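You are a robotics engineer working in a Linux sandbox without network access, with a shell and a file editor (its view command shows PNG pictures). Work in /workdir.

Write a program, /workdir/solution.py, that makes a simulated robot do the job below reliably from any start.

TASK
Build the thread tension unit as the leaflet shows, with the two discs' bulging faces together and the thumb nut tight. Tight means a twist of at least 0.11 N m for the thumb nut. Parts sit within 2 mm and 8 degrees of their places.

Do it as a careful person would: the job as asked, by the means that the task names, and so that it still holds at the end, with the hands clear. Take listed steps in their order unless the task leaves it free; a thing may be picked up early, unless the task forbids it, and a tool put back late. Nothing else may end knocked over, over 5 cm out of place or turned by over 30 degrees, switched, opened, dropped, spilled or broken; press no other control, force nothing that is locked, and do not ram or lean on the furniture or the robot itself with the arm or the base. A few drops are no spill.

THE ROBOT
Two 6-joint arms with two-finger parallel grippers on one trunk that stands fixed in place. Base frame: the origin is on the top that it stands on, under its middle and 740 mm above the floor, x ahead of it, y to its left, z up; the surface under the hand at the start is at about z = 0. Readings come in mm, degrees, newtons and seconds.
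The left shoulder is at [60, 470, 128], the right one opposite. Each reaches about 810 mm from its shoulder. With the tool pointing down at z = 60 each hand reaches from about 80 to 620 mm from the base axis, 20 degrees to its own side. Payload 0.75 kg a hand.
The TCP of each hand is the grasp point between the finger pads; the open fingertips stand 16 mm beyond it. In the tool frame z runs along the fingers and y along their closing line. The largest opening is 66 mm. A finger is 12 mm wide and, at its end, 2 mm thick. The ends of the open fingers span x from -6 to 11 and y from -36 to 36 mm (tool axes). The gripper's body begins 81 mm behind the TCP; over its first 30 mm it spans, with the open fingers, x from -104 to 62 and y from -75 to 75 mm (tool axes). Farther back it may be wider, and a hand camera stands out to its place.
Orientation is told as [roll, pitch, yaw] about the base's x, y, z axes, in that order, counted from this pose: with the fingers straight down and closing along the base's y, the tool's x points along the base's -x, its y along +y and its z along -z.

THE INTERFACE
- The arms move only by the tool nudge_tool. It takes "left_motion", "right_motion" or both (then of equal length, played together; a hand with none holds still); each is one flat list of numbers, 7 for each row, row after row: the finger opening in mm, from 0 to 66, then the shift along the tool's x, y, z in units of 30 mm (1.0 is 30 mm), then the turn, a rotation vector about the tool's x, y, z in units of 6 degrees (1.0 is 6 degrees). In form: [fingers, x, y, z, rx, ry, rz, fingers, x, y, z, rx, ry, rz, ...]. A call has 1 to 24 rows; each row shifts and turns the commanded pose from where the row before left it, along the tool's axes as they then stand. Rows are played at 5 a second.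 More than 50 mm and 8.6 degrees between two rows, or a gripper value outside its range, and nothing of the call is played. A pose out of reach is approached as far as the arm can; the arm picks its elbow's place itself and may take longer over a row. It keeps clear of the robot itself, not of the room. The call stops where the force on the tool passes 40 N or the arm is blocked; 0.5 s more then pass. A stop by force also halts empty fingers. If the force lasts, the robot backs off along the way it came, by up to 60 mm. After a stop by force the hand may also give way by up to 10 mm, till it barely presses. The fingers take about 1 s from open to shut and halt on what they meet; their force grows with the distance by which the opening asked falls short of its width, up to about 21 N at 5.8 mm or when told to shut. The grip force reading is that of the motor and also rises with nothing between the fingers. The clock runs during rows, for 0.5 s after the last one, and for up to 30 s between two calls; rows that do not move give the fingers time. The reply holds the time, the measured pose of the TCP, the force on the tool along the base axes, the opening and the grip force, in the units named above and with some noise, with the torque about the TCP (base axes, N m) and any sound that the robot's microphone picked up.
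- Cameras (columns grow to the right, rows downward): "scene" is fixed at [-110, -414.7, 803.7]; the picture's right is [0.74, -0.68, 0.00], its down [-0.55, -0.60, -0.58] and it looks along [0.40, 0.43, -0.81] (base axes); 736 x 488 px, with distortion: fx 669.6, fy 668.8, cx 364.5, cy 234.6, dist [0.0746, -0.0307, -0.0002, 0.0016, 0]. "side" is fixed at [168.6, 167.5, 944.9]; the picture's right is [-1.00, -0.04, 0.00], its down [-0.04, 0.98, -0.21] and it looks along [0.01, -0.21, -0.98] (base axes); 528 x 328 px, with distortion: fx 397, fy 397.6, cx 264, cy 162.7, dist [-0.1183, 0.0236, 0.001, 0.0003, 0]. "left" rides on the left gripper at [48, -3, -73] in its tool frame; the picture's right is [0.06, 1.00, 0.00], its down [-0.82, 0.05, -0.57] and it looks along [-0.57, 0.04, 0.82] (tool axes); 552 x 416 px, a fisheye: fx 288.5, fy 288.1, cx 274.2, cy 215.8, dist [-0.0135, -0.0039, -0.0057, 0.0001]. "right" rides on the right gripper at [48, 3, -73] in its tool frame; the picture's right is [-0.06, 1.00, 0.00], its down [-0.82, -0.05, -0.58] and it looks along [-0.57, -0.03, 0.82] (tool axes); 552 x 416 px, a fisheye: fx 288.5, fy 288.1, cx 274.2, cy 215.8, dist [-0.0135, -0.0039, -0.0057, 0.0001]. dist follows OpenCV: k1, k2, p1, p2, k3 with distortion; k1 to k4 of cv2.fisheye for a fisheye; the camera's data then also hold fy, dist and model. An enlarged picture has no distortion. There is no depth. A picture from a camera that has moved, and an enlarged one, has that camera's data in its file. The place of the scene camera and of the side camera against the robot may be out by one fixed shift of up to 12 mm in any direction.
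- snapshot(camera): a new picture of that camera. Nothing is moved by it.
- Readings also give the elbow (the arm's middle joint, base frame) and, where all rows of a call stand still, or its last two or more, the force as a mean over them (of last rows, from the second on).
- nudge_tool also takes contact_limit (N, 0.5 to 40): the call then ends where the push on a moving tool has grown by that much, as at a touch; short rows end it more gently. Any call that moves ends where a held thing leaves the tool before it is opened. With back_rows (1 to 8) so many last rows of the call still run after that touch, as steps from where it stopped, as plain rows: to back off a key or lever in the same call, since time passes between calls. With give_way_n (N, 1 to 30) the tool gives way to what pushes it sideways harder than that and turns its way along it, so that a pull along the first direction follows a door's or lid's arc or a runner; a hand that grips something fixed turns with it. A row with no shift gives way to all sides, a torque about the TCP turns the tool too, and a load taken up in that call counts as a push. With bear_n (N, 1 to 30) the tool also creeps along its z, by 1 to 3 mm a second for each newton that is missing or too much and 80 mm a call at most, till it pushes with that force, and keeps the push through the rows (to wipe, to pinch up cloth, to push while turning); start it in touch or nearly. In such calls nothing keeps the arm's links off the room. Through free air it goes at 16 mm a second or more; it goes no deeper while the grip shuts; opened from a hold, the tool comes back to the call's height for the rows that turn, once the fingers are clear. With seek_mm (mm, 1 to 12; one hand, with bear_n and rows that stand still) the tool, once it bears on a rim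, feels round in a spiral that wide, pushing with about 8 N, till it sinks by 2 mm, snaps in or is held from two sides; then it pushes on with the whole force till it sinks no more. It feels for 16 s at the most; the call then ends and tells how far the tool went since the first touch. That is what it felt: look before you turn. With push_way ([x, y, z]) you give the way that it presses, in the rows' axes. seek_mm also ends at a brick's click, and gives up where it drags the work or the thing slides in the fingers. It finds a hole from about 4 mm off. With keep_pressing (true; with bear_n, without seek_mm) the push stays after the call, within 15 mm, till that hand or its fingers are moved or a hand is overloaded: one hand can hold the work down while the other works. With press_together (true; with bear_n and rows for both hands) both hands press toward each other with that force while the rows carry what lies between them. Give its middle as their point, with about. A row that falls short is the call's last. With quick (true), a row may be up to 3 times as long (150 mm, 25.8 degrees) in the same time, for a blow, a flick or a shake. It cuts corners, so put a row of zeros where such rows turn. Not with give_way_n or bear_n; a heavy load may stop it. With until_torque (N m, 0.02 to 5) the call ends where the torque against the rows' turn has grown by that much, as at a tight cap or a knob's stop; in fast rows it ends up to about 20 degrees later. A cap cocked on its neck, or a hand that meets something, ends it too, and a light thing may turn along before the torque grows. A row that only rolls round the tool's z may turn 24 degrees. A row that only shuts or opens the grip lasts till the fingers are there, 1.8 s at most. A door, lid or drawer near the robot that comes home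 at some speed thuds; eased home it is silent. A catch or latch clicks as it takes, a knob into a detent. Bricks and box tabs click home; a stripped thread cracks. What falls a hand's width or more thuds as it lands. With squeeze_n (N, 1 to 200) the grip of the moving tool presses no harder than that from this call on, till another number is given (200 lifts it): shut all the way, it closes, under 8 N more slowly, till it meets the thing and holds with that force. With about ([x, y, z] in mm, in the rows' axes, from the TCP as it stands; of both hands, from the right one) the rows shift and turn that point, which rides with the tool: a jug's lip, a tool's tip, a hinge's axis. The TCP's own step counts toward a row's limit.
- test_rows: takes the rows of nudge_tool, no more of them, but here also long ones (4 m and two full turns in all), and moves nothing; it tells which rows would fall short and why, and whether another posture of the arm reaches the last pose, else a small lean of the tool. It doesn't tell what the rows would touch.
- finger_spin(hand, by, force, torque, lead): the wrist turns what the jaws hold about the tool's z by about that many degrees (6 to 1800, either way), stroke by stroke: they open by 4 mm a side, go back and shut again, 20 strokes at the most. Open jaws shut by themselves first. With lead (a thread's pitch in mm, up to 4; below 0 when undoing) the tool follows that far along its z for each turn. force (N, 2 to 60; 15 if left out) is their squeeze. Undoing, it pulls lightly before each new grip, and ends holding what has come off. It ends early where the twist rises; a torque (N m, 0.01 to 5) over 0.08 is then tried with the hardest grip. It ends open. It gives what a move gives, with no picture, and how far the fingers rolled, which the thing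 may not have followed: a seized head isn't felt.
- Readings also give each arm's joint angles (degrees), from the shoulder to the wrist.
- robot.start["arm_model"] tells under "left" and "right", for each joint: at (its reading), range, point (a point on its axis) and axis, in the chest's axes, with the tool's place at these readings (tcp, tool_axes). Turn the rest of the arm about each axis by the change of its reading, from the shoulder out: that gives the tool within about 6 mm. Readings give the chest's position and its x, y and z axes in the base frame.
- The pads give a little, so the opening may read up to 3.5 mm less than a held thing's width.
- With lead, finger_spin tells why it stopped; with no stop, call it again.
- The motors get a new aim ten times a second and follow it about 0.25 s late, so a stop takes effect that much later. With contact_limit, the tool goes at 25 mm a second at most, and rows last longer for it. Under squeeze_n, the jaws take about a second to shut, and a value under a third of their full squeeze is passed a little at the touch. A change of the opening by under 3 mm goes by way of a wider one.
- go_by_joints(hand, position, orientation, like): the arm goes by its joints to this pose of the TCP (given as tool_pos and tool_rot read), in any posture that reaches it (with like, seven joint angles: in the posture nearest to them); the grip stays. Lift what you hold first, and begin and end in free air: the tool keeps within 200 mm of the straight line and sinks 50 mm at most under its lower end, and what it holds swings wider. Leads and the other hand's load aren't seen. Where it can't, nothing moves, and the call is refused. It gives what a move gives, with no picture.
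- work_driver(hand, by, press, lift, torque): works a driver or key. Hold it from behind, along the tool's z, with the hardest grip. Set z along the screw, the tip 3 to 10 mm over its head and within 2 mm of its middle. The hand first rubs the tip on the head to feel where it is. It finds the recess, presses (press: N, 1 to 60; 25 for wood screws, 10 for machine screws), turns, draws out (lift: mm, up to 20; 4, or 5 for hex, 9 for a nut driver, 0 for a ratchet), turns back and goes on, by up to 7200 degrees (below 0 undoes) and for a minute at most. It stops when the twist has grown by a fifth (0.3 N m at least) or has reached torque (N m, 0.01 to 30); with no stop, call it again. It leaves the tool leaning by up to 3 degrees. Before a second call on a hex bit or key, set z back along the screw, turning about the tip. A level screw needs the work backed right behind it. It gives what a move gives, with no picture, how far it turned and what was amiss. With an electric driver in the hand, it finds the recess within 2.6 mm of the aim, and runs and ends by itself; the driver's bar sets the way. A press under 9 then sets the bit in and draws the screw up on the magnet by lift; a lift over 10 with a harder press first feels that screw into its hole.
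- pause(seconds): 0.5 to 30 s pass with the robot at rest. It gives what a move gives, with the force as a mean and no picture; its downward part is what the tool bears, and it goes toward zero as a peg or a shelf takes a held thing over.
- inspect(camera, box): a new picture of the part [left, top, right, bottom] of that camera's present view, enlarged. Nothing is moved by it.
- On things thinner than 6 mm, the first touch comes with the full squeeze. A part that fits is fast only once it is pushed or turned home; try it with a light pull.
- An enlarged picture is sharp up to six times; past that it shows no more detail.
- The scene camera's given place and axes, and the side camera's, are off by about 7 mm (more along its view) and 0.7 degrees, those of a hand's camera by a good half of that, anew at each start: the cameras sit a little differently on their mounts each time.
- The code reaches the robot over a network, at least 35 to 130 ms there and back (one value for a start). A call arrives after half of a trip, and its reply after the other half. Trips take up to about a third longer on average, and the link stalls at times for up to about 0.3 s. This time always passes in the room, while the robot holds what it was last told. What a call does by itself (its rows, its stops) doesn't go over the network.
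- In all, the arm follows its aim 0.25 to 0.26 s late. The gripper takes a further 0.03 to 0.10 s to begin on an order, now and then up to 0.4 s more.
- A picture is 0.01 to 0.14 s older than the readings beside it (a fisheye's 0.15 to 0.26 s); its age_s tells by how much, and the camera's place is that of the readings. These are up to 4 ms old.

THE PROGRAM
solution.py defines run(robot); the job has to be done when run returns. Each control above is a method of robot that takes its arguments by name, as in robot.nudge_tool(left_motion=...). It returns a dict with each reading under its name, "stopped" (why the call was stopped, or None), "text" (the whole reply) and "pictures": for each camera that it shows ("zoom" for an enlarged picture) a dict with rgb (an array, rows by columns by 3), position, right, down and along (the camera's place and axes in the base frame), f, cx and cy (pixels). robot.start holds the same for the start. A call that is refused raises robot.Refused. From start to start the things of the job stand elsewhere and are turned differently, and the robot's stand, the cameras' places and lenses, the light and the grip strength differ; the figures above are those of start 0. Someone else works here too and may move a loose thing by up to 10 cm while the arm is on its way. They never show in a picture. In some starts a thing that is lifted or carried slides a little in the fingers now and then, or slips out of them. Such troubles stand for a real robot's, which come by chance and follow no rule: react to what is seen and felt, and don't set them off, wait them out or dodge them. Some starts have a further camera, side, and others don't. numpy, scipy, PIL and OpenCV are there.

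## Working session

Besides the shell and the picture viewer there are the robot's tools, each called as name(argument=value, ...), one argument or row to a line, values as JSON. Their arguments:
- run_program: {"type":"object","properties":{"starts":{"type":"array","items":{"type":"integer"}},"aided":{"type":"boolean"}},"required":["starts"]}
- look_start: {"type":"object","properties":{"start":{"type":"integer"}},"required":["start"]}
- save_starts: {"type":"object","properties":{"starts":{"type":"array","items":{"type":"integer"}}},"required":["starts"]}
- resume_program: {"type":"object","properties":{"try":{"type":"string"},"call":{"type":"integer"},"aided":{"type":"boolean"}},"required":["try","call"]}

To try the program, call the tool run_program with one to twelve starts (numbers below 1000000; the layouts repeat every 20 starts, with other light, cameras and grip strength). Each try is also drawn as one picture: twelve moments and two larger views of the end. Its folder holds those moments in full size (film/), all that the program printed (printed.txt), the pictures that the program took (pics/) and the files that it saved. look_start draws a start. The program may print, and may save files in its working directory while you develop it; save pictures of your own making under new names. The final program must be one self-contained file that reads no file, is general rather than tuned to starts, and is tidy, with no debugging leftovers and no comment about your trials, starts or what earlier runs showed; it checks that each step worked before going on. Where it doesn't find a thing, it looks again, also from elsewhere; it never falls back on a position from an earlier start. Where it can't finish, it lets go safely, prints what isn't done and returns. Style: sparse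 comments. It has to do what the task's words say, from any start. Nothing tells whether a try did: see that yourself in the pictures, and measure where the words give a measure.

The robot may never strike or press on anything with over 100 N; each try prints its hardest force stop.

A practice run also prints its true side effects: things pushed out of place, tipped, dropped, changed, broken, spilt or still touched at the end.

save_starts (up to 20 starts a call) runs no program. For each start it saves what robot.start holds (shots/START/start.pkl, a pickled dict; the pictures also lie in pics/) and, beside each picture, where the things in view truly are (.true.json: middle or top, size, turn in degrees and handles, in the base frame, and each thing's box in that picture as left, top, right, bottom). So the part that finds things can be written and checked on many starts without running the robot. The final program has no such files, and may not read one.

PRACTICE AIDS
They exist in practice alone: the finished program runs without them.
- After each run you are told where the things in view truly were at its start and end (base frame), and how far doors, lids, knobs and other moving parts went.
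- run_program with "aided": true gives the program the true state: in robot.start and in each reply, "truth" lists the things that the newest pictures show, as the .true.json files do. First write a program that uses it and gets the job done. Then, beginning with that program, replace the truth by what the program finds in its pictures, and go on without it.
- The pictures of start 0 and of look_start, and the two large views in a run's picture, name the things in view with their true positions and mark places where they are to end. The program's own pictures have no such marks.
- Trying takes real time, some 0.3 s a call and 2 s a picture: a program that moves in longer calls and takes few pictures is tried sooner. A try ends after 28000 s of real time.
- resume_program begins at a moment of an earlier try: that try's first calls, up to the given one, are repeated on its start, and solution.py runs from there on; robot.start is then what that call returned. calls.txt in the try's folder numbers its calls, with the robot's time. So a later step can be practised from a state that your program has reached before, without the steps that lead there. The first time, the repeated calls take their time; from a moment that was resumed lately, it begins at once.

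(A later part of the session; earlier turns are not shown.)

run_program(
  starts=[130,131,132,133,134,135,136,137,140,147],
)

```text
start 130: the program ran to its end; ended at 436 s after 259 calls; force stops 0; side effects: none; picture: runs/039_start130/film.png
truly, at the start (base frame, mm): tension disc middle [270.0, -175.0, 21.0], turned -90.0 degrees; tension disc middle [260.0, 145.0, 21.0], turned -90.0 degrees; spring cup middle [325.0, -100.0, 21.0], turned -90.0 degrees; beehive spring middle [237.0, -49.0, 20.0], turned -60.0 degrees; stop washer middle [370.0, -185.0, 20.0], turned -90.0 degrees; numbered dial middle [469.0, 40.0, 18.0], turned -14.0 degrees; thumb nut middle [436.0, 103.0, 18.0], turned 98.0 degrees; tension stud holder middle [320.0, 20.0, 51.0], turned -90.0 degrees; tension unit job board middle [345.0, 20.0, 13.0], turned -90.0 degrees; tension unit leaflet middle [611.0, 54.0, 133.0], turned -91.0 degrees
truly, at the end (base frame, mm): tension disc middle [323.0, 23.0, 48.0], turned -79.0 degrees; tension disc middle [323.0, 23.0, 50.0], turned -90.0 degrees; spring cup middle [323.0, 23.0, 56.0], turned -81.0 degrees; beehive spring middle [322.0, 23.0, 63.0], turned -67.0 degrees; stop washer middle [323.0, 23.0, 73.0], turned -67.0 degrees; numbered dial middle [323.0, 23.0, 73.0], turned -26.0 degrees; thumb nut middle [323.0, 23.0, 86.0], turned -139.0 degrees; white mailer left inner wall middle [183.0, -716.0, 2.0], turned to 0.0 degrees (shut 90.0, open 0.0); white mailer left lid wing middle [343.0, -794.0, 2.0], turned to 0.0 degrees (shut 90.0, open 0.0); white mailer left wall top middle [183.0, -745.0, 2.0], turned to 0.0 degrees (shut 90.0, open 0.0); white mailer left back ear middle [262.0, -782.0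, 2.0], turned to 0.0 degrees (shut 90.0, open 0.0); white mailer left outer wall middle [183.0, -775.0, 2.0], turned to -0.0 degrees (shut 90.0, open 0.0)
truly, parts that move: white mailer left inner wall turns from 90 (shut) to 0 (open) degrees: 0 at the start, 0 to 0 on the way, 0 at the end; white mailer left wall top turns from 90 (shut) to 0 (open) degrees: 0 at the start, 0 to 0 on the way, 0 at the end; white mailer left back ear turns from 90 (shut) to 0 (open) degrees: 0 at the start, 0 to 0 on the way, 0 at the end; white mailer left lid wing turns from 90 (shut) to 0 (open) degrees: 0 at the start, 0 to 0 on the way, 0 at the end; white mailer left outer wall turns from 90 (shut) to 0 (open) degrees: -0 at the start, -0 to -0 on the way, -0 at the end
The unit is built, and the thumb nut took a twist of 0.160 N m.
left 0 pics 90 t 436 real 729

start 131: the program ran to its end; ended at 534 s after 304 calls; force stops 1, the hardest at 40 N; side effects: none; picture: runs/039_start131/film.png
truly, at the start (base frame, mm): tension disc middle [270.0, -125.0, 21.0], turned -90.0 degrees; tension disc middle [260.0, 195.0, 21.0], turned -90.0 degrees; spring cup middle [325.0, -50.0, 21.0], turned -90.0 degrees; beehive spring middle [357.0, 352.0, 20.0], turned -144.0 degrees; stop washer middle [370.0, -135.0, 20.0], turned -90.0 degrees; numbered dial middle [397.0, -46.0, 18.0], turned -32.0 degrees; thumb nut middle [402.0, -154.0, 18.0], turned 13.0 degrees; tension stud holder middle [320.0, 70.0, 51.0], turned -90.0 degrees; tension unit job board middle [345.0, 70.0, 13.0], turned -90.0 degrees; tension unit leaflet middle [611.0, 86.0, 133.0], turned -90.0 degrees
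truly, at the end (base frame, mm): tension disc middle [320.0, 70.0, 48.0], turned -85.0 degrees; tension disc middle [320.0, 70.0, 50.0], turned -102.0 degrees; spring cup middle [320.0, 71.0, 56.0], turned -90.0 degrees; beehive spring middle [320.0, 70.0, 63.0], turned 153.0 degrees; stop washer middle [320.0, 70.0, 73.0], turned -35.0 degrees; numbered dial middle [320.0, 71.0, 73.0], turned -23.0 degrees; thumb nut middle [320.0, 71.0, 86.0], turned 69.0 degrees; white mailer left inner wall middle [183.0, -666.0, 2.0], turned to 0.0 degrees (shut 90.0, open 0.0); white mailer left wall top middle [183.0, -695.0, 2.0], turned to 0.0 degrees (shut 90.0, open 0.0); white mailer left back ear middle [262.0, -731.0, 2.0], turned to 0.0 degrees (shut 90.0, open 0.0); white mailer left lid wing middle [343.0, -744.0, 2.0], turned to 0.0 degrees (shut 90.0, open 0.0); white mailer left outer wall middle [183.0, -725.0, 2.0], turned to -0.0 degrees (shut 90.0, open 0.0); white mailer left front ear middle [104.0, -732.0, 2.0], turned to -0.0 degrees (shut 90.0, open 0.0); white mailer lid middle [342.0, -835.0, 2.0], turned to -0.0 degrees (shut 90.0, open 0.0); white mailer back wall middle [263.0, -835.0, 2.0], turned to -0.0 degrees (shut 90.0, open 0.0)
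truly, parts that move: white mailer left inner wall turns from 90 (shut) to 0 (open) degrees: 0 at the start, 0 to 0 on the way, 0 at the end; white mailer left wall top turns from 90 (shut) to 0 (open) degrees: 0 at the start, 0 to 0 on the way, 0 at the end; white mailer left back ear turns from 90 (shut) to 0 (open) degrees: 0 at the start, 0 to 0 on the way, 0 at the end; white mailer left lid wing turns from 90 (shut) to 0 (open) degrees: 0 at the start, 0 to 0 on the way, 0 at the end; white mailer left outer wall turns from 90 (shut) to 0 (open) degrees: -0 at the start, -0 to -0 on the way, -0 at the end; white mailer left front ear turns from 90 (shut) to 0 (open) degrees: -0 at the start, -0 to -0 on the way, -0 at the end; white mailer lid turns from 90 (shut) to 0 (open) degrees: -0 at the start, -0 to -0 on the way, -0 at the end; white mailer back wall turns from 90 (shut) to 0 (open) degrees: -0 at the start, -0 to -0 on the way, -0 at the end
Once more, as the spring is not in the fingers.
The unit is built, and the thumb nut took a twist of 0.160 N m.
left 0 pics 99 t 534 real 886

start 132: the program ran to its end; ended at 904 s after 937 calls; force stops 0; side effects: none; picture: runs/039_start132/film.png
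truly, at the start (base frame, mm): tension disc middle [170.0, -125.0, 21.0], turned -90.0 degrees; tension disc middle [160.0, 195.0, 21.0], turned -90.0 degrees; spring cup middle [225.0, -50.0, 21.0], turned -90.0 degrees; beehive spring middle [59.0, 144.0, 9.0], turned -69.0 degrees; stop washer middle [270.0, -135.0, 20.0], turned -90.0 degrees; numbered dial middle [368.0, -17.0, 18.0], turned 4.0 degrees; thumb nut middle [292.0, -181.0, 18.0], turned 25.0 degrees; tension stud holder middle [220.0, 70.0, 51.0], turned -90.0 degrees; tension unit job board middle [245.0, 70.0, 13.0], turned -90.0 degrees; tension unit leaflet middle [517.0, 76.0, 133.0], turned -88.0 degrees
truly, at the end (base frame, mm): tension disc middle [220.0, 70.0, 47.0], turned -94.0 degrees; tension disc middle [220.0, 70.0, 50.0], turned -83.0 degrees; spring cup middle [219.0, 70.0, 56.0], turned -83.0 degrees; numbered dial middle [220.0, 70.0, 73.0], turned 79.0 degrees; thumb nut middle [300.0, -9.0, 20.0], turned -60.0 degrees; white mailer left lid wing middle [243.0, -744.0, 2.0], turned to 0.0 degrees (shut 90.0, open 0.0); white mailer left back ear middle [162.0, -732.0, 2.0], turned to 0.0 degrees (shut 90.0, open 0.0); white mailer left inner wall middle [83.0, -666.0, 2.0], turned to 0.0 degrees (shut 90.0, open 0.0); white mailer left wall top middle [83.0, -695.0, 2.0], turned to 0.0 degrees (shut 90.0, open 0.0); white mailer tuck flap middle [317.0, -835.0, 2.0], turned to -0.0 degrees (shut 90.0, open 0.0); white mailer left outer wall middle [83.0, -725.0, 2.0], turned to -0.0 degrees (shut 90.0, open 0.0); white mailer lid middle [242.0, -835.0, 2.0], turned to -0.0 degrees (shut 90.0, open 0.0); white mailer back wall middle [163.0, -835.0, 2.0], turned to -0.0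 degrees (shut 90.0, open 0.0); tension unit leaflet middle [517.0, 76.0, 133.0], turned -88.0 degrees
truly, parts that move: white mailer left lid wing turns from 90 (shut) to 0 (open) degrees: 0 at the start, 0 to 0 on the way, 0 at the end; white mailer left inner wall turns from 90 (shut) to 0 (open) degrees: 0 at the start, 0 to 0 on the way, 0 at the end; white mailer left wall top turns from 90 (shut) to 0 (open) degrees: 0 at the start, 0 to 0 on the way, 0 at the end; white mailer left outer wall turns from 90 (shut) to 0 (open) degrees: -0 at the start, -0 to -0 on the way, -0 at the end; white mailer tuck flap turns from 90 (shut) to 0 (open) degrees: -0 at the start, -0 to -0 on the way, -0 at the end; white mailer lid turns from 90 (shut) to 0 (open) degrees: -0 at the start, -0 to -0 on the way, -0 at the end; white mailer back wall turns from 90 (shut) to 0 (open) degrees: -0 at the start, -0 to -0 on the way, -0 at the end; white mailer left back ear turns from 90 (shut) to 0 (open) degrees: 0 at the start, 0 to 0 on the way, 0 at the end
Once more, as the thumb nut is not in the fingers.
Once more, as the thumb nut is not to be seen.
Once more, as the thumb nut is not to be seen.
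Once more, as the thumb nut is not to be seen.
Once more, as the thumb nut is not to be seen.
Once more, as the thumb nut is not to be seen.
Once more, as the thumb nut is not to be seen.
Stopped, as the thumb nut is not to be seen.
Not done: fitting the thumb nut.
left 1 pics 714 t 904 real 1788

start 133: the program ran to its end; ended at 457 s after 260 calls; force stops 0; side effects: none; picture: runs/039_start133/film.png
truly, at the start (base frame, mm): tension disc middle [170.0, -125.0, 21.0], turned -90.0 degrees; tension disc middle [160.0, 195.0, 21.0], turned -90.0 degrees; spring cup middle [225.0, -50.0, 21.0], turned -90.0 degrees; beehive spring middle [272.0, 347.0, 20.0], turned -43.0 degrees; stop washer middle [270.0, -135.0, 20.0], turned -90.0 degrees; numbered dial middle [309.0, -69.0, 18.0], turned -79.0 degrees; thumb nut middle [280.0, 102.0, 18.0], turned -93.0 degrees; tension unit leaflet middle [514.0, 86.0, 133.0], turned -90.0 degrees; tension stud holder middle [220.0, 70.0, 51.0], turned -90.0 degrees; tension unit job board middle [245.0, 70.0, 13.0], turned -90.0 degrees
truly, at the end (base frame, mm): tension disc middle [219.0, 72.0, 48.0], turned -95.0 degrees; tension disc middle [218.0, 72.0, 50.0], turned -85.0 degrees; spring cup middle [218.0, 72.0, 56.0], turned -86.0 degrees; beehive spring middle [218.0, 71.0, 63.0], turned -83.0 degrees; stop washer middle [218.0, 72.0, 73.0], turned -79.0 degrees; numbered dial middle [218.0, 73.0, 73.0], turned -71.0 degrees; thumb nut middle [218.0, 72.0, 86.0], turned 107.0 degrees; white mailer left lid wing middle [243.0, -744.0, 2.0], turned to 0.0 degrees (shut 90.0, open 0.0); white mailer left back ear middle [162.0, -732.0, 2.0], turned to 0.0 degrees (shut 90.0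, open 0.0); white mailer left inner wall middle [83.0, -666.0, 2.0], turned to 0.0 degrees (shut 90.0, open 0.0); white mailer left wall top middle [83.0, -695.0, 2.0], turned to 0.0 degrees (shut 90.0, open 0.0); white mailer left outer wall middle [83.0, -725.0, 2.0], turned to -0.0 degrees (shut 90.0, open 0.0); white mailer tuck flap middle [317.0, -835.0, 2.0], turned to -0.0 degrees (shut 90.0, open 0.0); white mailer lid middle [242.0, -835.0, 2.0], turned to -0.0 degrees (shut 90.0, open 0.0)
truly, parts that move: white mailer left lid wing turns from 90 (shut) to 0 (open) degrees: 0 at the start, 0 to 0 on the way, 0 at the end; white mailer tuck flap turns from 90 (shut) to 0 (open) degrees: -0 at the start, -0 to -0 on the way, -0 at the end; white mailer lid turns from 90 (shut) to 0 (open) degrees: -0 at the start, -0 to -0 on the way, -0 at the end; white mailer left back ear turns from 90 (shut) to 0 (open) degrees: 0 at the start, 0 to 0 on the way, 0 at the end; white mailer left inner wall turns from 90 (shut) to 0 (open) degrees: 0 at the start, 0 to 0 on the way, 0 at the end; white mailer left outer wall turns from 90 (shut) to 0 (open) degrees: -0 at the start, -0 to -0 on the way, -0 at the end; white mailer left wall top turns from 90 (shut) to 0 (open) degrees: 0 at the start, 0 to 0 on the way, 0 at the end
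The unit is built, and the thumb nut took a twist of 0.160 N m.
left 0 pics 83 t 457 real 747

start 134: the program ran to its end; ended at 523 s after 301 calls; force stops 0; side effects: none; picture: runs/039_start134/film.png
truly, at the start (base frame, mm): tension disc middle [270.0, -125.0, 21.0], turned -90.0 degrees; tension disc middle [260.0, 195.0, 21.0], turned -90.0 degrees; spring cup middle [325.0, -50.0, 21.0], turned -90.0 degrees; beehive spring middle [229.0, 71.0, 20.0], turned 169.0 degrees; stop washer middle [370.0, -135.0, 20.0], turned -90.0 degrees; numbered dial middle [200.0, 144.0, 18.0], turned 140.0 degrees; thumb nut middle [426.0, -70.0, 18.0], turned 64.0 degrees; tension stud holder middle [320.0, 70.0, 51.0], turned -90.0 degrees; tension unit job board middle [345.0, 70.0, 13.0], turned -90.0 degrees; tension unit leaflet middle [609.0, 134.0, 133.0], turned -90.0 degrees
truly, at the end (base frame, mm): tension disc middle [321.0, 72.0, 48.0], turned -84.0 degrees; tension disc middle [320.0, 71.0, 50.0], turned -100.0 degrees; spring cup middle [321.0, 72.0, 56.0], turned -87.0 degrees; beehive spring middle [321.0, 72.0, 63.0], turned 81.0 degrees; stop washer middle [321.0, 71.0, 73.0], turned -73.0 degrees; numbered dial middle [320.0, 72.0, 73.0], turned 146.0 degrees; thumb nut middle [320.0, 72.0, 86.0], turned 52.0 degrees; white mailer left inner wall middle [183.0, -666.0, 2.0], turned to 0.0 degrees (shut 90.0, open 0.0); white mailer left wall top middle [183.0, -695.0, 2.0], turned to 0.0 degrees (shut 90.0, open 0.0); white mailer left back ear middle [262.0, -731.0, 2.0], turned to 0.0 degrees (shut 90.0, open 0.0); white mailer left lid wing middle [343.0, -744.0, 2.0], turned to 0.0 degrees (shut 90.0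, open 0.0); white mailer left outer wall middle [183.0, -725.0, 2.0], turned to -0.0 degrees (shut 90.0, open 0.0); white mailer left front ear middle [104.0, -732.0, 2.0], turned to -0.0 degrees (shut 90.0, open 0.0); white mailer lid middle [342.0, -835.0, 2.0], turned to -0.0 degrees (shut 90.0, open 0.0); white mailer back wall middle [263.0, -835.0, 2.0], turned to -0.0 degrees (shut 90.0, open 0.0); white mailer tuck flap middle [417.0, -835.0, 2.0], turned to -0.0 degrees (shut 90.0, open 0.0)
truly, parts that move: white mailer left inner wall turns from 90 (shut) to 0 (open) degrees: 0 at the start, 0 to 0 on the way, 0 at the end; white mailer left wall top turns from 90 (shut) to 0 (open) degrees: 0 at the start, 0 to 0 on the way, 0 at the end; white mailer left back ear turns from 90 (shut) to 0 (open) degrees: 0 at the start, 0 to 0 on the way, 0 at the end; white mailer left lid wing turns from 90 (shut) to 0 (open) degrees: 0 at the start, 0 to 0 on the way, 0 at the end; white mailer left outer wall turns from 90 (shut) to 0 (open) degrees: -0 at the start, -0 to -0 on the way, -0 at the end; white mailer lid turns from 90 (shut) to 0 (open) degrees: -0 at the start, -0 to -0 on the way, -0 at the end; white mailer back wall turns from 90 (shut) to 0 (open) degrees: -0 at the start, -0 to -0 on the way, -0 at the end; white mailer tuck flap turns from 90 (shut) to 0 (open) degrees: -0 at the start, -0 to -0 on the way, -0 at the end
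Once more, as the spring is not where it was seen.
The unit is built, and the thumb nut took a twist of 0.160 N m.
left 0 pics 107 t 523 real 830

start 135: the program ran to its end; ended at 493 s after 275 calls; force stops 0; side effects: none; picture: runs/039_start135/film.png
truly, at the start (base frame, mm): tension disc middle [170.0, -125.0, 21.0], turned -90.0 degrees; tension disc middle [160.0, 195.0, 21.0], turned -90.0 degrees; spring cup middle [225.0, -50.0, 21.0], turned -90.0 degrees; beehive spring middle [267.0, 289.0, 20.0], turned 36.0 degrees; stop washer middle [270.0, -135.0, 20.0], turned -90.0 degrees; numbered dial middle [222.0, 147.0, 18.0], turned 121.0 degrees; thumb nut middle [335.0, 149.0, 18.0], turned 64.0 degrees; tension unit leaflet middle [520.0, 99.0, 133.0], turned -89.0 degrees; tension stud holder middle [220.0, 70.0, 51.0], turned -90.0 degrees; tension unit job board middle [245.0, 70.0, 13.0], turned -90.0 degrees
truly, at the end (base frame, mm): tension disc middle [224.0, 75.0, 48.0], turned -87.0 degrees; tension disc middle [224.0, 75.0, 50.0], turned -79.0 degrees; spring cup middle [224.0, 75.0, 56.0], turned -80.0 degrees; beehive spring middle [224.0, 74.0, 63.0], turned 13.0 degrees; stop washer middle [224.0, 74.0, 73.0], turned -73.0 degrees; numbered dial middle [224.0, 75.0, 73.0], turned 143.0 degrees; thumb nut middle [224.0, 75.0, 86.0], turned -171.0 degrees; white mailer left lid wing middle [243.0, -744.0, 2.0], turned to 0.0 degrees (shut 90.0, open 0.0); white mailer left back ear middle [162.0, -732.0, 2.0], turned to 0.0 degrees (shut 90.0, open 0.0); white mailer left inner wall middle [83.0, -666.0, 2.0], turned to 0.0 degrees (shut 90.0, open 0.0); white mailer left wall top middle [83.0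, -695.0, 2.0], turned to 0.0 degrees (shut 90.0, open 0.0); white mailer left outer wall middle [83.0, -725.0, 2.0], turned to -0.0 degrees (shut 90.0, open 0.0); white mailer tuck flap middle [317.0, -835.0, 2.0], turned to -0.0 degrees (shut 90.0, open 0.0)
truly, parts that move: white mailer left lid wing turns from 90 (shut) to 0 (open) degrees: 0 at the start, 0 to 0 on the way, 0 at the end; white mailer left inner wall turns from 90 (shut) to 0 (open) degrees: 0 at the start, 0 to 0 on the way, 0 at the end; white mailer tuck flap turns from 90 (shut) to 0 (open) degrees: -0 at the start, -0 to -0 on the way, -0 at the end; white mailer lid turns from 90 (shut) to 0 (open) degrees: -0 at the start, -0 to -0 on the way, -0 at the end; white mailer left back ear turns from 90 (shut) to 0 (open) degrees: 0 at the start, 0 to 0 on the way, 0 at the end; white mailer left outer wall turns from 90 (shut) to 0 (open) degrees: -0 at the start, -0 to -0 on the way, -0 at the end; white mailer left wall top turns from 90 (shut) to 0 (open) degrees: 0 at the start, 0 to 0 on the way, 0 at the end
The unit is built, and the thumb nut took a twist of 0.160 N m.
left 0 pics 82 t 493 real 767

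start 136: the program ran to its end; ended at 444 s after 257 calls; force stops 0; side effects: none; picture: runs/039_start136/film.png
truly, at the start (base frame, mm): tension disc middle [270.0, -125.0, 21.0], turned -90.0 degrees; tension disc middle [260.0, 195.0, 21.0], turned -90.0 degrees; spring cup middle [325.0, -50.0, 21.0], turned -90.0 degrees; beehive spring middle [204.0, 239.0, 20.0], turned 70.0 degrees; stop washer middle [370.0, -135.0, 20.0], turned -90.0 degrees; numbered dial middle [209.0, 79.0, 18.0], turned -6.0 degrees; thumb nut middle [314.0, 160.0, 18.0], turned 74.0 degrees; tension stud holder middle [320.0, 70.0, 51.0], turned -90.0 degrees; tension unit job board middle [345.0, 70.0, 13.0], turned -90.0 degrees; tension unit leaflet middle [620.0, 35.0, 133.0], turned -90.0 degrees
truly, at the end (base frame, mm): tension disc middle [320.0, 72.0, 48.0], turned -85.0 degrees; tension disc middle [320.0, 72.0, 50.0], turned -87.0 degrees; spring cup middle [319.0, 72.0, 56.0], turned -81.0 degrees; beehive spring middle [320.0, 72.0, 63.0], turned 67.0 degrees; numbered dial middle [319.0, 72.0, 73.0], turned 11.0 degrees; thumb nut middle [320.0, 72.0, 86.0], turned -146.0 degrees; white mailer left inner wall middle [183.0, -666.0, 2.0], turned to 0.0 degrees (shut 90.0, open 0.0); white mailer left wall top middle [183.0, -695.0, 2.0], turned to 0.0 degrees (shut 90.0, open 0.0); white mailer left back ear middle [262.0, -732.0, 2.0], turned to 0.0 degrees (shut 90.0, open 0.0); white mailer left lid wing middle [343.0, -744.0, 2.0], turned to 0.0 degrees (shut 90.0, open 0.0); white mailer left outer wall middle [183.0, -725.0, 2.0], turned to -0.0 degrees (shut 90.0, open 0.0); white mailer left front ear middle [103.0,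 -732.0, 2.0], turned to -0.0 degrees (shut 90.0, open 0.0)
truly, parts that move: white mailer left inner wall turns from 90 (shut) to 0 (open) degrees: 0 at the start, 0 to 0 on the way, 0 at the end; white mailer left wall top turns from 90 (shut) to 0 (open) degrees: 0 at the start, 0 to 0 on the way, 0 at the end; white mailer left back ear turns from 90 (shut) to 0 (open) degrees: 0 at the start, 0 to 0 on the way, 0 at the end; white mailer left lid wing turns from 90 (shut) to 0 (open) degrees: 0 at the start, 0 to 0 on the way, 0 at the end; white mailer left outer wall turns from 90 (shut) to 0 (open) degrees: -0 at the start, -0 to -0 on the way, -0 at the end; white mailer lid turns from 90 (shut) to 0 (open) degrees: -0 at the start, -0 to -0 on the way, -0 at the end; white mailer back wall turns from 90 (shut) to 0 (open) degrees: -0 at the start, -0 to -0 on the way, -0 at the end; white mailer left front ear turns from 90 (shut) to 0 (open) degrees: -0 at the start, -0 to -0 on the way, -0 at the end
The unit is built, and the thumb nut took a twist of 0.160 N m.
left 0 pics 78 t 444 real 744

start 137: the program ran to its end; ended at 547 s after 306 calls; force stops 0; side effects: none; picture: runs/039_start137/film.png
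truly, at the start (base frame, mm): tension disc middle [170.0, -125.0, 21.0], turned -90.0 degrees; tension disc middle [160.0, 195.0, 21.0], turned -90.0 degrees; spring cup middle [225.0, -50.0, 21.0], turned -90.0 degrees; beehive spring middle [128.0, 44.0, 20.0], turned -173.0 degrees; stop washer middle [270.0, -135.0, 20.0], turned -90.0 degrees; numbered dial middle [341.0, 207.0, 18.0], turned 125.0 degrees; thumb nut middle [303.0, 11.0, 18.0], turned -65.0 degrees; tension stud holder middle [220.0, 70.0, 51.0], turned -90.0 degrees; tension unit job board middle [245.0, 70.0, 13.0], turned -90.0 degrees; tension unit leaflet middle [513.0, 48.0, 133.0], turned -91.0 degrees
truly, at the end (base frame, mm): tension disc middle [222.0, 74.0, 48.0], turned -89.0 degrees; tension disc middle [223.0, 73.0, 50.0], turned -78.0 degrees; spring cup middle [223.0, 73.0, 56.0], turned -79.0 degrees; beehive spring middle [223.0, 73.0, 63.0], turned 122.0 degrees; stop washer middle [223.0, 73.0, 73.0], turned -76.0 degrees; numbered dial middle [223.0, 73.0, 73.0], turned 130.0 degrees; thumb nut middle [223.0, 74.0, 86.0], turned 14.0 degrees; white mailer left lid wing middle [243.0, -744.0, 2.0], turned to 0.0 degrees (shut 90.0, open 0.0); white mailer left back ear middle [162.0, -732.0, 2.0], turned to 0.0 degrees (shut 90.0, open 0.0); white mailer left inner wall middle [83.0, -666.0, 2.0], turned to 0.0 degrees (shut 90.0, open 0.0); white mailer left wall top middle [83.0, -695.0, 2.0], turned to 0.0 degrees (shut 90.0, open 0.0); white mailer left outer wall middle [83.0, -725.0, 2.0], turned to -0.0 degrees (shut 90.0, open 0.0); white mailer tuck flap middle [317.0, -835.0, 2.0], turned to -0.0 degrees (shut 90.0, open 0.0); white mailer lid middle [242.0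, -835.0, 2.0], turned to -0.0 degrees (shut 90.0, open 0.0)
truly, parts that move: white mailer left lid wing turns from 90 (shut) to 0 (open) degrees: 0 at the start, 0 to 0 on the way, 0 at the end; white mailer left back ear turns from 90 (shut) to 0 (open) degrees: 0 at the start, 0 to 0 on the way, 0 at the end; white mailer left inner wall turns from 90 (shut) to 0 (open) degrees: 0 at the start, 0 to 0 on the way, 0 at the end; white mailer left wall top turns from 90 (shut) to 0 (open) degrees: 0 at the start, 0 to 0 on the way, 0 at the end; white mailer left outer wall turns from 90 (shut) to 0 (open) degrees: -0 at the start, -0 to -0 on the way, -0 at the end; white mailer tuck flap turns from 90 (shut) to 0 (open) degrees: -0 at the start, -0 to -0 on the way, -0 at the end; white mailer lid turns from 90 (shut) to 0 (open) degrees: -0 at the start, -0 to -0 on the way, -0 at the end
The unit is built, and the thumb nut took a twist of 0.160 N m.
left 0 pics 87 t 547 real 873

start 140: the program ran to its end; ended at 518 s after 288 calls; force stops 0; side effects: none; picture: runs/039_start140/film.png
truly, at the start (base frame, mm): tension disc middle [170.0, -175.0, 21.0], turned -90.0 degrees; tension disc middle [160.0, 145.0, 21.0], turned -90.0 degrees; spring cup middle [225.0, -100.0, 21.0], turned -90.0 degrees; beehive spring middle [74.0, 76.0, 9.0], turned -147.0 degrees; stop washer middle [270.0, -185.0, 20.0], turned -90.0 degrees; numbered dial middle [299.0, 223.0, 18.0], turned 26.0 degrees; thumb nut middle [314.0, 161.0, 18.0], turned 36.0 degrees; tension stud holder middle [220.0, 20.0, 51.0], turned -90.0 degrees; tension unit job board middle [245.0, 20.0, 13.0], turned -90.0 degrees; tension unit leaflet middle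 [515.0, 20.0, 133.0], turned -90.0 degrees
truly, at the end (base frame, mm): tension disc middle [219.0, 21.0, 48.0], turned -97.0 degrees; tension disc middle [219.0, 21.0, 50.0], turned -87.0 degrees; spring cup middle [219.0, 21.0, 56.0], turned -81.0 degrees; beehive spring middle [219.0, 21.0, 63.0], turned 125.0 degrees; stop washer middle [218.0, 20.0, 73.0], turned -45.0 degrees; numbered dial middle [219.0, 21.0, 73.0], turned -9.0 degrees; thumb nut middle [218.0, 21.0, 86.0], turned 130.0 degrees; white mailer left lid wing middle [243.0, -794.0, 2.0], turned to 0.0 degrees (shut 90.0, open 0.0); white mailer left inner wall middle [83.0, -716.0, 2.0], turned to 0.0 degrees (shut 90.0, open 0.0); white mailer left back ear middle [162.0, -782.0, 2.0], turned to 0.0 degrees (shut 90.0, open 0.0)
truly, parts that move: white mailer left lid wing turns from 90 (shut) to 0 (open) degrees: 0 at the start, 0 to 0 on the way, 0 at the end; white mailer left inner wall turns from 90 (shut) to 0 (open) degrees: 0 at the start, 0 to 0 on the way, 0 at the end; white mailer left back ear turns from 90 (shut) to 0 (open) degrees: 0 at the start, 0 to 0 on the way, 0 at the end
The unit is built, and the thumb nut took a twist of 0.115 N m.
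left 0 pics 94 t 518 real 855

start 147: the program ran to its end; ended at 736 s after 456 calls; force stops 0; side effects: none; picture: runs/039_start147/film.png
truly, at the start (base frame, mm): tension disc middle [270.0, -125.0, 21.0], turned -90.0 degrees; tension disc middle [260.0, 195.0, 21.0], turned -90.0 degrees; spring cup middle [325.0, -50.0, 21.0], turned -90.0 degrees; beehive spring middle [162.0, 229.0, 7.0], turned 100.0 degrees; stop washer middle [370.0, -135.0, 20.0], turned -90.0 degrees; numbered dial middle [430.0, -24.0, 18.0], turned -92.0 degrees; thumb nut middle [145.0, 0.0, 7.0], turned 63.0 degrees; tension stud holder middle [320.0, 70.0, 51.0], turned -90.0 degrees; tension unit job board middle [345.0, 70.0, 13.0], turned -90.0 degrees; tension unit leaflet middle [619.0, 59.0, 133.0], turned -89.0 degrees
truly, at the end (base frame, mm): tension disc middle [321.0, 73.0, 48.0], turned -88.0 degrees; tension disc middle [320.0, 74.0, 50.0], turned -87.0 degrees; spring cup middle [320.0, 73.0, 56.0], turned -88.0 degrees; beehive spring middle [321.0, 73.0, 63.0], turned -152.0 degrees; stop washer middle [320.0, 73.0, 73.0], turned -78.0 degrees; numbered dial middle [321.0, 74.0, 73.0], turned -82.0 degrees; thumb nut middle [320.0, 74.0, 86.0], turned 100.0 degrees; white mailer left inner wall middle [183.0, -666.0, 2.0], turned to 0.0 degrees (shut 90.0, open 0.0); white mailer left wall top middle [183.0, -695.0, 2.0], turned to 0.0 degrees (shut 90.0, open 0.0); white mailer left back ear middle [262.0, -732.0, 2.0], turned to 0.0 degrees (shut 90.0, open 0.0); white mailer left lid wing middle [343.0, -744.0, 2.0], turned to 0.0 degrees (shut 90.0, open 0.0); white mailer left outer wall middle [183.0, -725.0, 2.0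], turned to -0.0 degrees (shut 90.0, open 0.0); white mailer left front ear middle [103.0, -732.0, 2.0], turned to -0.0 degrees (shut 90.0, open 0.0); white mailer lid middle [342.0, -835.0, 2.0], turned to -0.0 degrees (shut 90.0, open 0.0); white mailer back wall middle [263.0, -835.0, 2.0], turned to -0.0 degrees (shut 90.0, open 0.0)
truly, parts that move: white mailer left inner wall turns from 90 (shut) to 0 (open) degrees: 0 at the start, 0 to 0 on the way, 0 at the end; white mailer left wall top turns from 90 (shut) to 0 (open) degrees: 0 at the start, 0 to 0 on the way, 0 at the end; white mailer left back ear turns from 90 (shut) to 0 (open) degrees: 0 at the start, 0 to 0 on the way, 0 at the end; white mailer left lid wing turns from 90 (shut) to 0 (open) degrees: 0 at the start, 0 to 0 on the way, 0 at the end; white mailer left outer wall turns from 90 (shut) to 0 (open) degrees: -0 at the start, -0 to -0 on the way, -0 at the end; white mailer lid turns from 90 (shut) to 0 (open) degrees: -0 at the start, -0 to -0 on the way, -0 at the end; white mailer back wall turns from 90 (shut) to 0 (open) degrees: -0 at the start, -0 to -0 on the way, -0 at the end; white mailer tuck flap turns from 90 (shut) to 0 (open) degrees: -0 at the start, -0 to -0 on the way, -0 at the end
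Once more, as the thumb nut is not where it was seen.
The unit is built, and the thumb nut took a twist of 0.150 N m.
left 0 pics 193 t 736 real 1158
```

```bash
cd /workdir; for s in 131 132 134 147; do echo "#### $s"; n=$(grep -n "PRINT Once" runs/039_start$s/trace.txt | head -1 | cut -d: -f1); sed -n "$((n-16)),$((n+3))p" runs/039_start$s/trace.txt | cut -c1-230; done
```

```text
#### 131
   plan left roll -6 lean -0 True room 42
  > hover call 93 t 137
    land [-1.68 -1.51 -2.65]
    sight 0.28 n36 shift [5.84 0.28 1.28] [-1.86  0.77  4.75] sd [1.78 0.52 1.38 0.32 0.42 0.32]
  > recognise call 97 t 146
    fit#40 recognise 0.81 at [ 39.22 280.17   3.25] d [ 6.07 -1.45 -7.75] tilt 0.1
  > grasp call 97 t 146
    land [ 0.12 -2.66  1.97]
    land [ 0.33 -1.36  2.07]
    land [ 1.63 -0.97  1.77]
    land [1.34 1.33 1.87]
    land [ 0.22 -2.86  1.87]
    land [-0.87 -0.46  1.67]
    land [ 0.83 -0.76  1.67]
    land [ 0.23 -1.96  1.67]
    STOP nudge_tool stopped in row 1 (left hand): the force on the tool passed its limit at 40 N (the readings are from after the 
PRINT Once more, as the spring is not in the fingers.
  > recover call 106 t 164
    TEXT stops so far: 1, the hardest at 40 N
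    TEXT stops so far: 1, the hardest at 40 N
#### 132
    land [-1.68  0.12 -1.26]
    sight 0.47 n80 shift [-13.28  32.79   1.66] [ 2.7  -1.97  0.04] sd [0.99 0.68 0.4  0.29 0.42 0.29]
    fit#74 set_down 0.69 at [ 78.18 -78.47  31.36] d [0.23 0.19 0.44] tilt 0.9
    fit#74 set_down 0.83 at [ 78.01 -78.82  31.72] d [ 0.07  0.19 -0.2 ] tilt 1.8
    held [-3.39  0.05  5.15] axis [-0. -0.] true None holder [] off [ 78.25 -78.35 -58.89]
    slide miss [0.9  0.9  3.56] op 16.7
    slide miss [-0.9  0.1 -2.7] op 31.9
   plan left roll 3 lean -0 True room 29
  > hover call 180 t 278
    land [-0.09 -0.6  -0.44]
    sight 0.57 n52 shift [-10.83  13.37   1.07] [-0.68 -3.12 -0.88] sd [1.32 1.87 1.13 0.25 0.36 0.28]
  > recognise call 184 t 288
    fit#77 recognise 0.64 at [ 78.42 -76.18  11.34] d [ 0.96 -1.16  0.34] tilt 0.1
  > grasp call 184 t 288
    land [-0.63  1.24 -1.57]
    land [-0.13 -0.56 -0.07]
PRINT Once more, as the thumb nut is not in the fingers.
  > recover call 187 t 295
    slide miss [-1.   -0.3  -3.84] op 31.6
== thumb nut t 299.7 call 189 at [0. 0. 0.]
#### 134
    dip 9.3 tips [-0.15 -0.92 86.56]
    fit#41 thread 0.82 at [-0.06 -0.75 83.23] d [ 0.    0.02 -0.01] tilt 0.4
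    held [ 0.79 -0.01  3.25] axis [-0.3 -0. ] true None holder [] off [-0.06 -0.76 -6.77]
    slide miss [-0.07 -0.44  0.44] op 22.6
    slide miss [-0.38 -1.31 -5.23] op 37.6
  > is_seated call 86 t 118
    holder True [ 0.63 -0.12] 0.1 z -0.31 [-0.15 -2.89 -1.39]
    fit#42 is_seated 0.86 at [-0.54 -0.44  0.41] d [ 0.09 -0.56  0.41] tilt 0.1
   seated True
== spring t 118.5 call 87 at [-88.51   2.52  11.  ]
   plan left roll 34 lean -0 True room 20
  > hover call 87 t 118
    land [ 1.76  0.47 -0.59]
    sight 0.39 n87 shift [15.95 -7.66  1.18] [-2.18 -0.55 -1.66] sd [0.21 0.68 1.18 0.15 0.27 0.12]
  > recognise call 92 t 131
    fit#44 recognise 0.17 at [-106.8    -0.38   13.84] d [-17.66  -3.02   2.84] tilt 0.0
PRINT Once more, as the spring is not where it was seen.
  > recover call 92 t 131
    slide miss [-1.    0.09 -0.72] op 37.8
== spring t 135.5 call 94 at [0. 0. 0.]
#### 147
    dip 19.1 tips [-0.05 -1.13 81.49]
    fit#149 thread 0.75 at [ 0.03 -1.05 74.93] d [-0.06 -0.13  0.1 ] tilt 1.3
    held [ 1.77 -0.07  6.33] axis [-0.31  0.01] true None holder [] off [  0.04  -1.04 -15.08]
    slide miss [-0.03 -0.01  0.25] op 31.1
    slide miss [-0.1   0.7  -2.09] op 45.8
  > is_seated call 279 t 390
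    holder True [0.4  1.98] 0.0 z -0.49 [-1.99 -0.79  2.43]
    fit#150 is_seated 0.71 at [-0.59 -1.9   0.45] d [-0.19  0.08  0.45] tilt 0.1
   seated True
== thumb nut t 390.3 call 280 at [-175.42  -68.85    0.  ]
   plan left roll -11 lean -0 True room 22
  > hover call 280 t 390
    land [ 1.6   2.73 -1.83]
    sight 0.51 n49 shift [ 10.92 -10.75  -1.66] [-0.55 -2.28 -2.82] sd [0.8  1.94 1.44 0.31 0.47 0.19]
  > recognise call 285 t 402
    fit#152 recognise 0.25 at [-188.31  -71.6    -1.56] d [-12.48  -0.77  -1.56] tilt 0.0
PRINT Once more, as the thumb nut is not where it was seen.
  > recover call 285 t 402
    slide miss [-0.49  2.3  -0.41] op 39.5
== thumb nut t 406.3 call 287 at [0. 0. 0.]
```

```bash
cd /workdir && cat dev/show.py; grep -n "== thumb nut" -A34 runs/039_start132/trace.txt | head -40 | cut -c1-200; cat src/20_arm.py | sed -n 60,246p
```

```text
import sys; sys.path.insert(0,'/workdir/dev')
from u import *
run=sys.argv[1]; L=logs(run); ims=[]
P={p.name:p for p in PARTS}
for a in sys.argv[2:]:
    plain=a.endswith('p'); k=int(a.rstrip('p')); e=L[k]; v=e['v']; im=v.image.astype(np.uint8).copy()
    if not plain and e.get('fits'):
        f=max(e['fits'],key=lambda f:f['share']); pose=Pose(*f['pose']); w=v.seen_from(Pose(*f['cam']))
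        X=pose@pts(part_outline(P[f['name']])(pose.inv()@w.pose.p,w)); im=draw(w,X,im=im,rad=14)
    ims.append(label(im,'%d %s %s'%(k,e['part'],e['step'])))
sheet(ims,min(len(ims),3 if len(ims)<7 else 4),420 if len(ims)<7 else 340)
239:== thumb nut t 249.8 call 166 at [  72.79 -251.41   11.  ]
240-   plan right roll 21 lean -0 False room 25
241-  > hover call 166 t 250
242-    land [0.99 2.59 2.37]
243-    sight 0.31 n70 shift [-11.18  31.18   0.84] [ 2.28 -2.35  0.29] sd [1.49 0.59 1.53 0.29 0.45 0.27]
244-  > recognise call 169 t 254
245-    fit#72 recognise 0.70 at [  72.52 -250.43   11.23] d [-0.04 -0.12  0.23] tilt 0.1
246-  > grasp call 169 t 254
247-    land [ 0.14 -1.59  0.34]
248-    land [0.15 0.11 0.74]
249-    slide miss [-0.8 -1.   1.2] op 16.7
250-  > set_down call 173 t 264
251-    land [-1.68  0.12 -1.26]
252-    sight 0.47 n80 shift [-13.28  32.79   1.66] [ 2.7  -1.97  0.04] sd [0.99 0.68 0.4  0.29 0.42 0.29]
253-    fit#74 set_down 0.69 at [ 78.18 -78.47  31.36] d [0.23 0.19 0.44] tilt 0.9
254-    fit#74 set_down 0.83 at [ 78.01 -78.82  31.72] d [ 0.07  0.19 -0.2 ] tilt 1.8
255-    held [-3.39  0.05  5.15] axis [-0. -0.] true None holder [] off [ 78.25 -78.35 -58.89]
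256-    slide miss [0.9  0.9  3.56] op 16.7
257-    slide miss [-0.9  0.1 -2.7] op 31.9
258-   plan left roll 3 lean -0 True room 29
259-  > hover call 180 t 278
260-    land [-0.09 -0.6  -0.44]
261-    sight 0.57 n52 shift [-10.83  13.37   1.07] [-0.68 -3.12 -0.88] sd [1.32 1.87 1.13 0.25 0.36 0.28]
262-  > recognise call 184 t 288
263-    fit#77 recognise 0.64 at [ 78.42 -76.18  11.34] d [ 0.96 -1.16  0.34] tilt 0.1
264-  > grasp call 184 t 288
265-    land [-0.63  1.24 -1.57]
266-    land [-0.13 -0.56 -0.07]
267-PRINT Once more, as the thumb nut is not in the fingers.
268-  > recover call 187 t 295
269-    slide miss [-1.   -0.3  -3.84] op 31.6
270:== thumb nut t 299.7 call 189 at [0. 0. 0.]
271-  > survey call 189 t 300
272-    land [-0.2   1.94  0.94]
273-    sight 0.44 n118 shift [-8.96 13.86  1.49] [-0.73 -3.07 -0.79] sd [0.64 1.83 0.52 0.12 0.17 0.14]
274-    land [ 1.24  0.76 -0.38]
275-    sight 0.33 n114 shift [-6.59 18.47  1.25] [ 0.68 -3.09 -0.57] sd [1.27 0.7  1.   0.23 0.34 0.14]
276-    land [-0.47  0.67 -0.52]
277-    sight 0.62 n191 shift [-9.61  9.77  1.12] [-1.92 -2.65 -0.62] sd [0.46 0.64 1.22 0.12 0.19 0.07]
278-    land [-0.22 -1.68  1.18]
        q = np.array([sense * bearing, 20., 70., 0., 85., sense * wrapped(bearing - heading(-pose.R[:, 0]))])
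        for _ in range(30):
            tool, J = self.chain(q)
            step = np.linalg.solve(J, np.r_[pose.p - tool.p, turn_of(pose.R @ tool.R.T)])
            q = q + step / max(1, np.abs(step).max() / 20)
            if np.abs(step).max() < 1e-3:
                if np.all((q > self.limits[:, 0] + 3) & (q < self.limits[:, 1] - 3)):
                    return q
                break
        raise Trouble("a pose is out of reach")


def between(a, b, step=35., step_turn=7.):
    w = turn_of(b.R @ a.R.T)
    n = int(max(norm(b.p - a.p) / step, norm(w) / step_turn)) + 1
    return [Pose(a.p + (b.p - a.p) * k / n, turn(w * k / n) @ a.R) for k in range(1, n + 1)]


class Arm:
    """One arm. Its poses are where the tool truly is in the board frame, as far as that is known."""

    def __init__(self, robot, side):
        self.robot, self.side, self.board, self.faults = robot, side, Pose(), Faults()
        self.kinematics = Kinematics(robot.start, side)
        self.take(robot.start)
        self.aim, self.opening_aim = self.read, float(np.clip(self.opening, 0, 66))
        self.lens = View(robot.start["pictures"][side])
        self.camera = self.read.inv() @ self.lens.pose
        self.shift, self.twist, self.lag, self.q_aim = np.zeros(3), np.eye(3), np.zeros(6), self.q
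        self.calibrated, self.parked = False, False

    def take(self, reply):
        roll, pitch, yaw = reply[self.side + "_tool_rot"]
        R = turn(UP * yaw) @ turn(EY * pitch) @ turn(EX * roll) @ TOOL_DOWN
        self.read = Pose(reply[self.side + "_tool_pos"], R)
        self.q = np.array(reply[self.side + "_joint angles"])[JOINTS]
        self.opening, self.torque = reply[self.side + "_opening"], np.array(reply[self.side + "_torque"])
        self.stopped = reply["stopped"]

    @property
    def pose(self):
        told = self.board.inv() @ self.read
        return Pose(told.p + self.shift, self.twist @ told.R)

    @property
    def wrist(self):
        """How far the wrist stands turned from its middle, anticlockwise from above."""
        return -np.sign(self.kinematics.axes[0, 2]) * self.q[5]

    def correct(self, pose):
        told = self.board.inv() @ self.read
        self.shift, self.twist = pose.p - told.p, pose.R @ told.R.T

    def error_terms(self, q):
        """What each of the faults adds to the hand's shift and twist in a posture."""
        tool, J = self.kinematics.chain(q)
        tool, back, none = self.board.inv() @ tool, self.board.R.T, np.zeros((3, 3))
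        board = np.r_[np.c_[np.eye(3), np.radians(np.cross(UP, tool.p))], np.c_[none, UP]]
        own = np.r_[np.c_[back @ J[:3], none], np.c_[back @ J[3:], tool.R]]
        return np.c_[board, own * (self.side == "left"), own * (self.side == "right")]

    def remember_error(self, sd):
        error, doubt = np.r_[self.shift, turn_of(self.twist)], np.hypot(1.5 * sd, np.repeat([.7, .15], 3))
        self.faults.learn(self.error_terms(self.q), error, doubt)

    def expect_error(self, pose):
        """Takes on the error that the hand is likely to have at a pose, going by those seen elsewhere."""
        error = self.error_terms(self.joints_for(self.within_reach(pose))) @ self.faults.values
        self.shift, self.twist = error[:3], turn(error[3:])

    def as_read(self, pose):
        return self.board @ Pose(pose.p - self.shift, self.twist.T @ pose.R)

    def joints_for(self, pose):
        return self.kinematics.solve(self.as_read(pose))

    def reaches(self, pose):
        """Whether the arm reaches a pose without folding up or stretching its wrist straight."""
        try:
            q = self.joints_for(pose)
        except Trouble:
            return False
        return q[2] < 148 and q[4] > 15

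    def spare_reach(self, pose):
        return self.kinematics.spare_reach(self.as_read(pose))

    def within_reach(self, pose):
        """The pose, drawn towards the shoulder as far as need be."""
        inward = unit(self.board.inv() @ self.kinematics.shoulder - pose.p) * (1, 1, 0)
        for k in range(0, 200, 5):
            if self.spare_reach(pose.moved(inward * k)) > 4:
                return pose.moved(inward * k)
        return pose

    def bearing(self, point):
        return heading(point - self.board.inv() @ self.kinematics.shoulder)

    def send(self, rows, aim, **options):
        self.parked = False
        try:
            self.take(self.robot.nudge_tool(**{self.side + "_motion": [float(x) for x in np.ravel(rows)]}, **options))
        except self.robot.Refused as refusal:
            raise Trouble("a move was refused (%s)" % refusal)
        if not self.stopped and (norm(self.read.p - aim.p) > 28 or norm(turn_of(self.read.R @ aim.R.T)) > 12):
            self.stopped = "it fell short"
        self.aim = self.read if self.stopped else aim
        return not self.stopped

    def play(self, aims, opening=None, rest=1, **options):
        """Leads the commanded pose through the aims (base frame); tells whether it got to the end."""
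        if opening is not None:
            self.opening_aim = float(np.clip(opening, 0, 66))
        path = [self.aim]
        for aim in aims:
            path += between(path[-1], aim)
        path += [path[-1]] * rest
        for k in range(0, len(path) - 1, 24):
            leg = path[k:k + 25]
            steps = [a.inv() @ b for a, b in zip(leg, leg[1:])]
            rows = [[self.opening_aim, *(step.p / 30), *(turn_of(step.R) / 6)] for step in steps]
            if not self.send(rows, leg[-1], **options):
                return False
        return True

    def set_fingers(self, opening):
        self.play([], opening, rest=5 if opening == 0 else 3)

    def roll(self, degrees, opening, wait, **options):
        """Sets the fingers, then turns the wrist alone; clockwise from above is positive."""
        n, self.opening_aim = int(abs(degrees) / 22) + 1, opening
        rows = [[opening, 0, 0, 0, 0, 0, 0]] * wait + [[opening, 0, 0, 0, 0, 0, degrees / n / 6]] * n
        return self.send(rows, self.aim @ Pose(R=turn(UP * degrees)), **options)

    def follow(self, joints, opening=None):
        path, self.q_aim = [self.q], joints[-1] + self.lag
        for q in joints:
            path += list(np.linspace(path[-1], q, int(np.abs(q - path[-1]).max() / 12) + 2)[1:])
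        if not self.play([self.kinematics.forward(q + self.lag) for q in path[1:]], opening):
            reason = self.stopped.split(":")[-1].split(";")[0].strip()
            raise Trouble("the %s arm was stopped (%s)" % (self.side, reason))

    def move(self, poses, opening=None):
        self.follow([self.joints_for(pose) for pose in poses], opening)

    def land(self, pose, opening=None, via=(), learn=.7, blocked=np.inf):
        """Comes down on a pose from some 25 mm above it; gives the miss."""
        q, via = self.joints_for(pose), via or [self.within_reach(self.pose.moved(UP * 15))]
        self.follow([self.joints_for(p) for p in via] + [q + RUN_UP * k for k in (1, 1, .5, .2, .05, 0)], opening)
        miss = self.pose.p - pose.p
        if miss[2] < blocked:
            self.lag = self.lag + learn * np.clip(q - self.q, -2.5, 2.5)
        return miss

    def slide(self, pose, step=5.):
        """Goes straight on from where it is, taking up each joint's friction first."""
        way, rows = self.joints_for(pose) - self.q, int(norm(pose.p - self.pose.p) / step) + 1
        slack = FRICTION * (np.clip(way / .2, -1, 1) + np.sign(RUN_UP))
        self.follow([self.q + way * k / rows + slack for k in range(rows + 1)])

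    def rise(self, height):
        """Goes up by as much of the height as is in reach."""
        for share in (1, .75, .5, .25):
            pose = self.within_reach(self.pose.moved(UP * height * share))
            if self.reaches(pose):
                return self.slide(pose, step=12.)

    def dip(self, depth):
        """Goes on down by the shoulder alone, so that no other joint slips."""
        way, rows = SHOULDER * depth / -self.kinematics.chain(self.q)[1][2, 1], int(depth / 1.5) + 1
        self.follow([self.q_aim - self.lag + way * (k + 1) / rows for k in range(rows)])

    def picture(self):
        self.lens = View(self.robot.snapshot(camera=self.side)["pictures"][self.side])
        return self.lens.seen_from(self.pose @ self.camera)

    def close_up(self):
        """An enlarged picture of the fingertips and what lies just beyond them."""
        box = box_around(self.lens.seen_from(self.camera), TIPS + UP * 20, 43)
        zoom = self.robot.inspect(camera=self.side, box=box)["pictures"]["zoom"]
        return View(zoom, self.lens).seen_from(self.pose @ self.camera)


def box_around(view, point, radius):
    half = min(view.f[0] * radius / norm(point - view.pose.p), view.size.min() / 2 - 1)
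    middle = np.clip(view.project(point), half, view.size - 1 - half)
    return [int(round(x)) for x in (*(middle - half), *(middle + half))]
```

```bash
cd /workdir && python3 dev/show.py 039_start132 72 74 75p 77 77p 76p; sed -n 183,190p runs/039_start132/calls.txt | cut -c1-420; ls runs/039_start132/film
```

```text
183 288.3 s snapshot
184 288.5 s inspect
185 290.9 s nudge_tool
186 293.1 s nudge_tool
187 295.1 s nudge_tool
188 296.7 s nudge_tool
189 299.7 s nudge_tool
190 303.8 s nudge_tool
00_0s.png
01_32s.png
02_84s.png
03_123s.png
04_175s.png
05_248s.png
06_383s.png
07_507s.png
08_597s.png
09_686s.png
10_822s.png
11_904s.png
```

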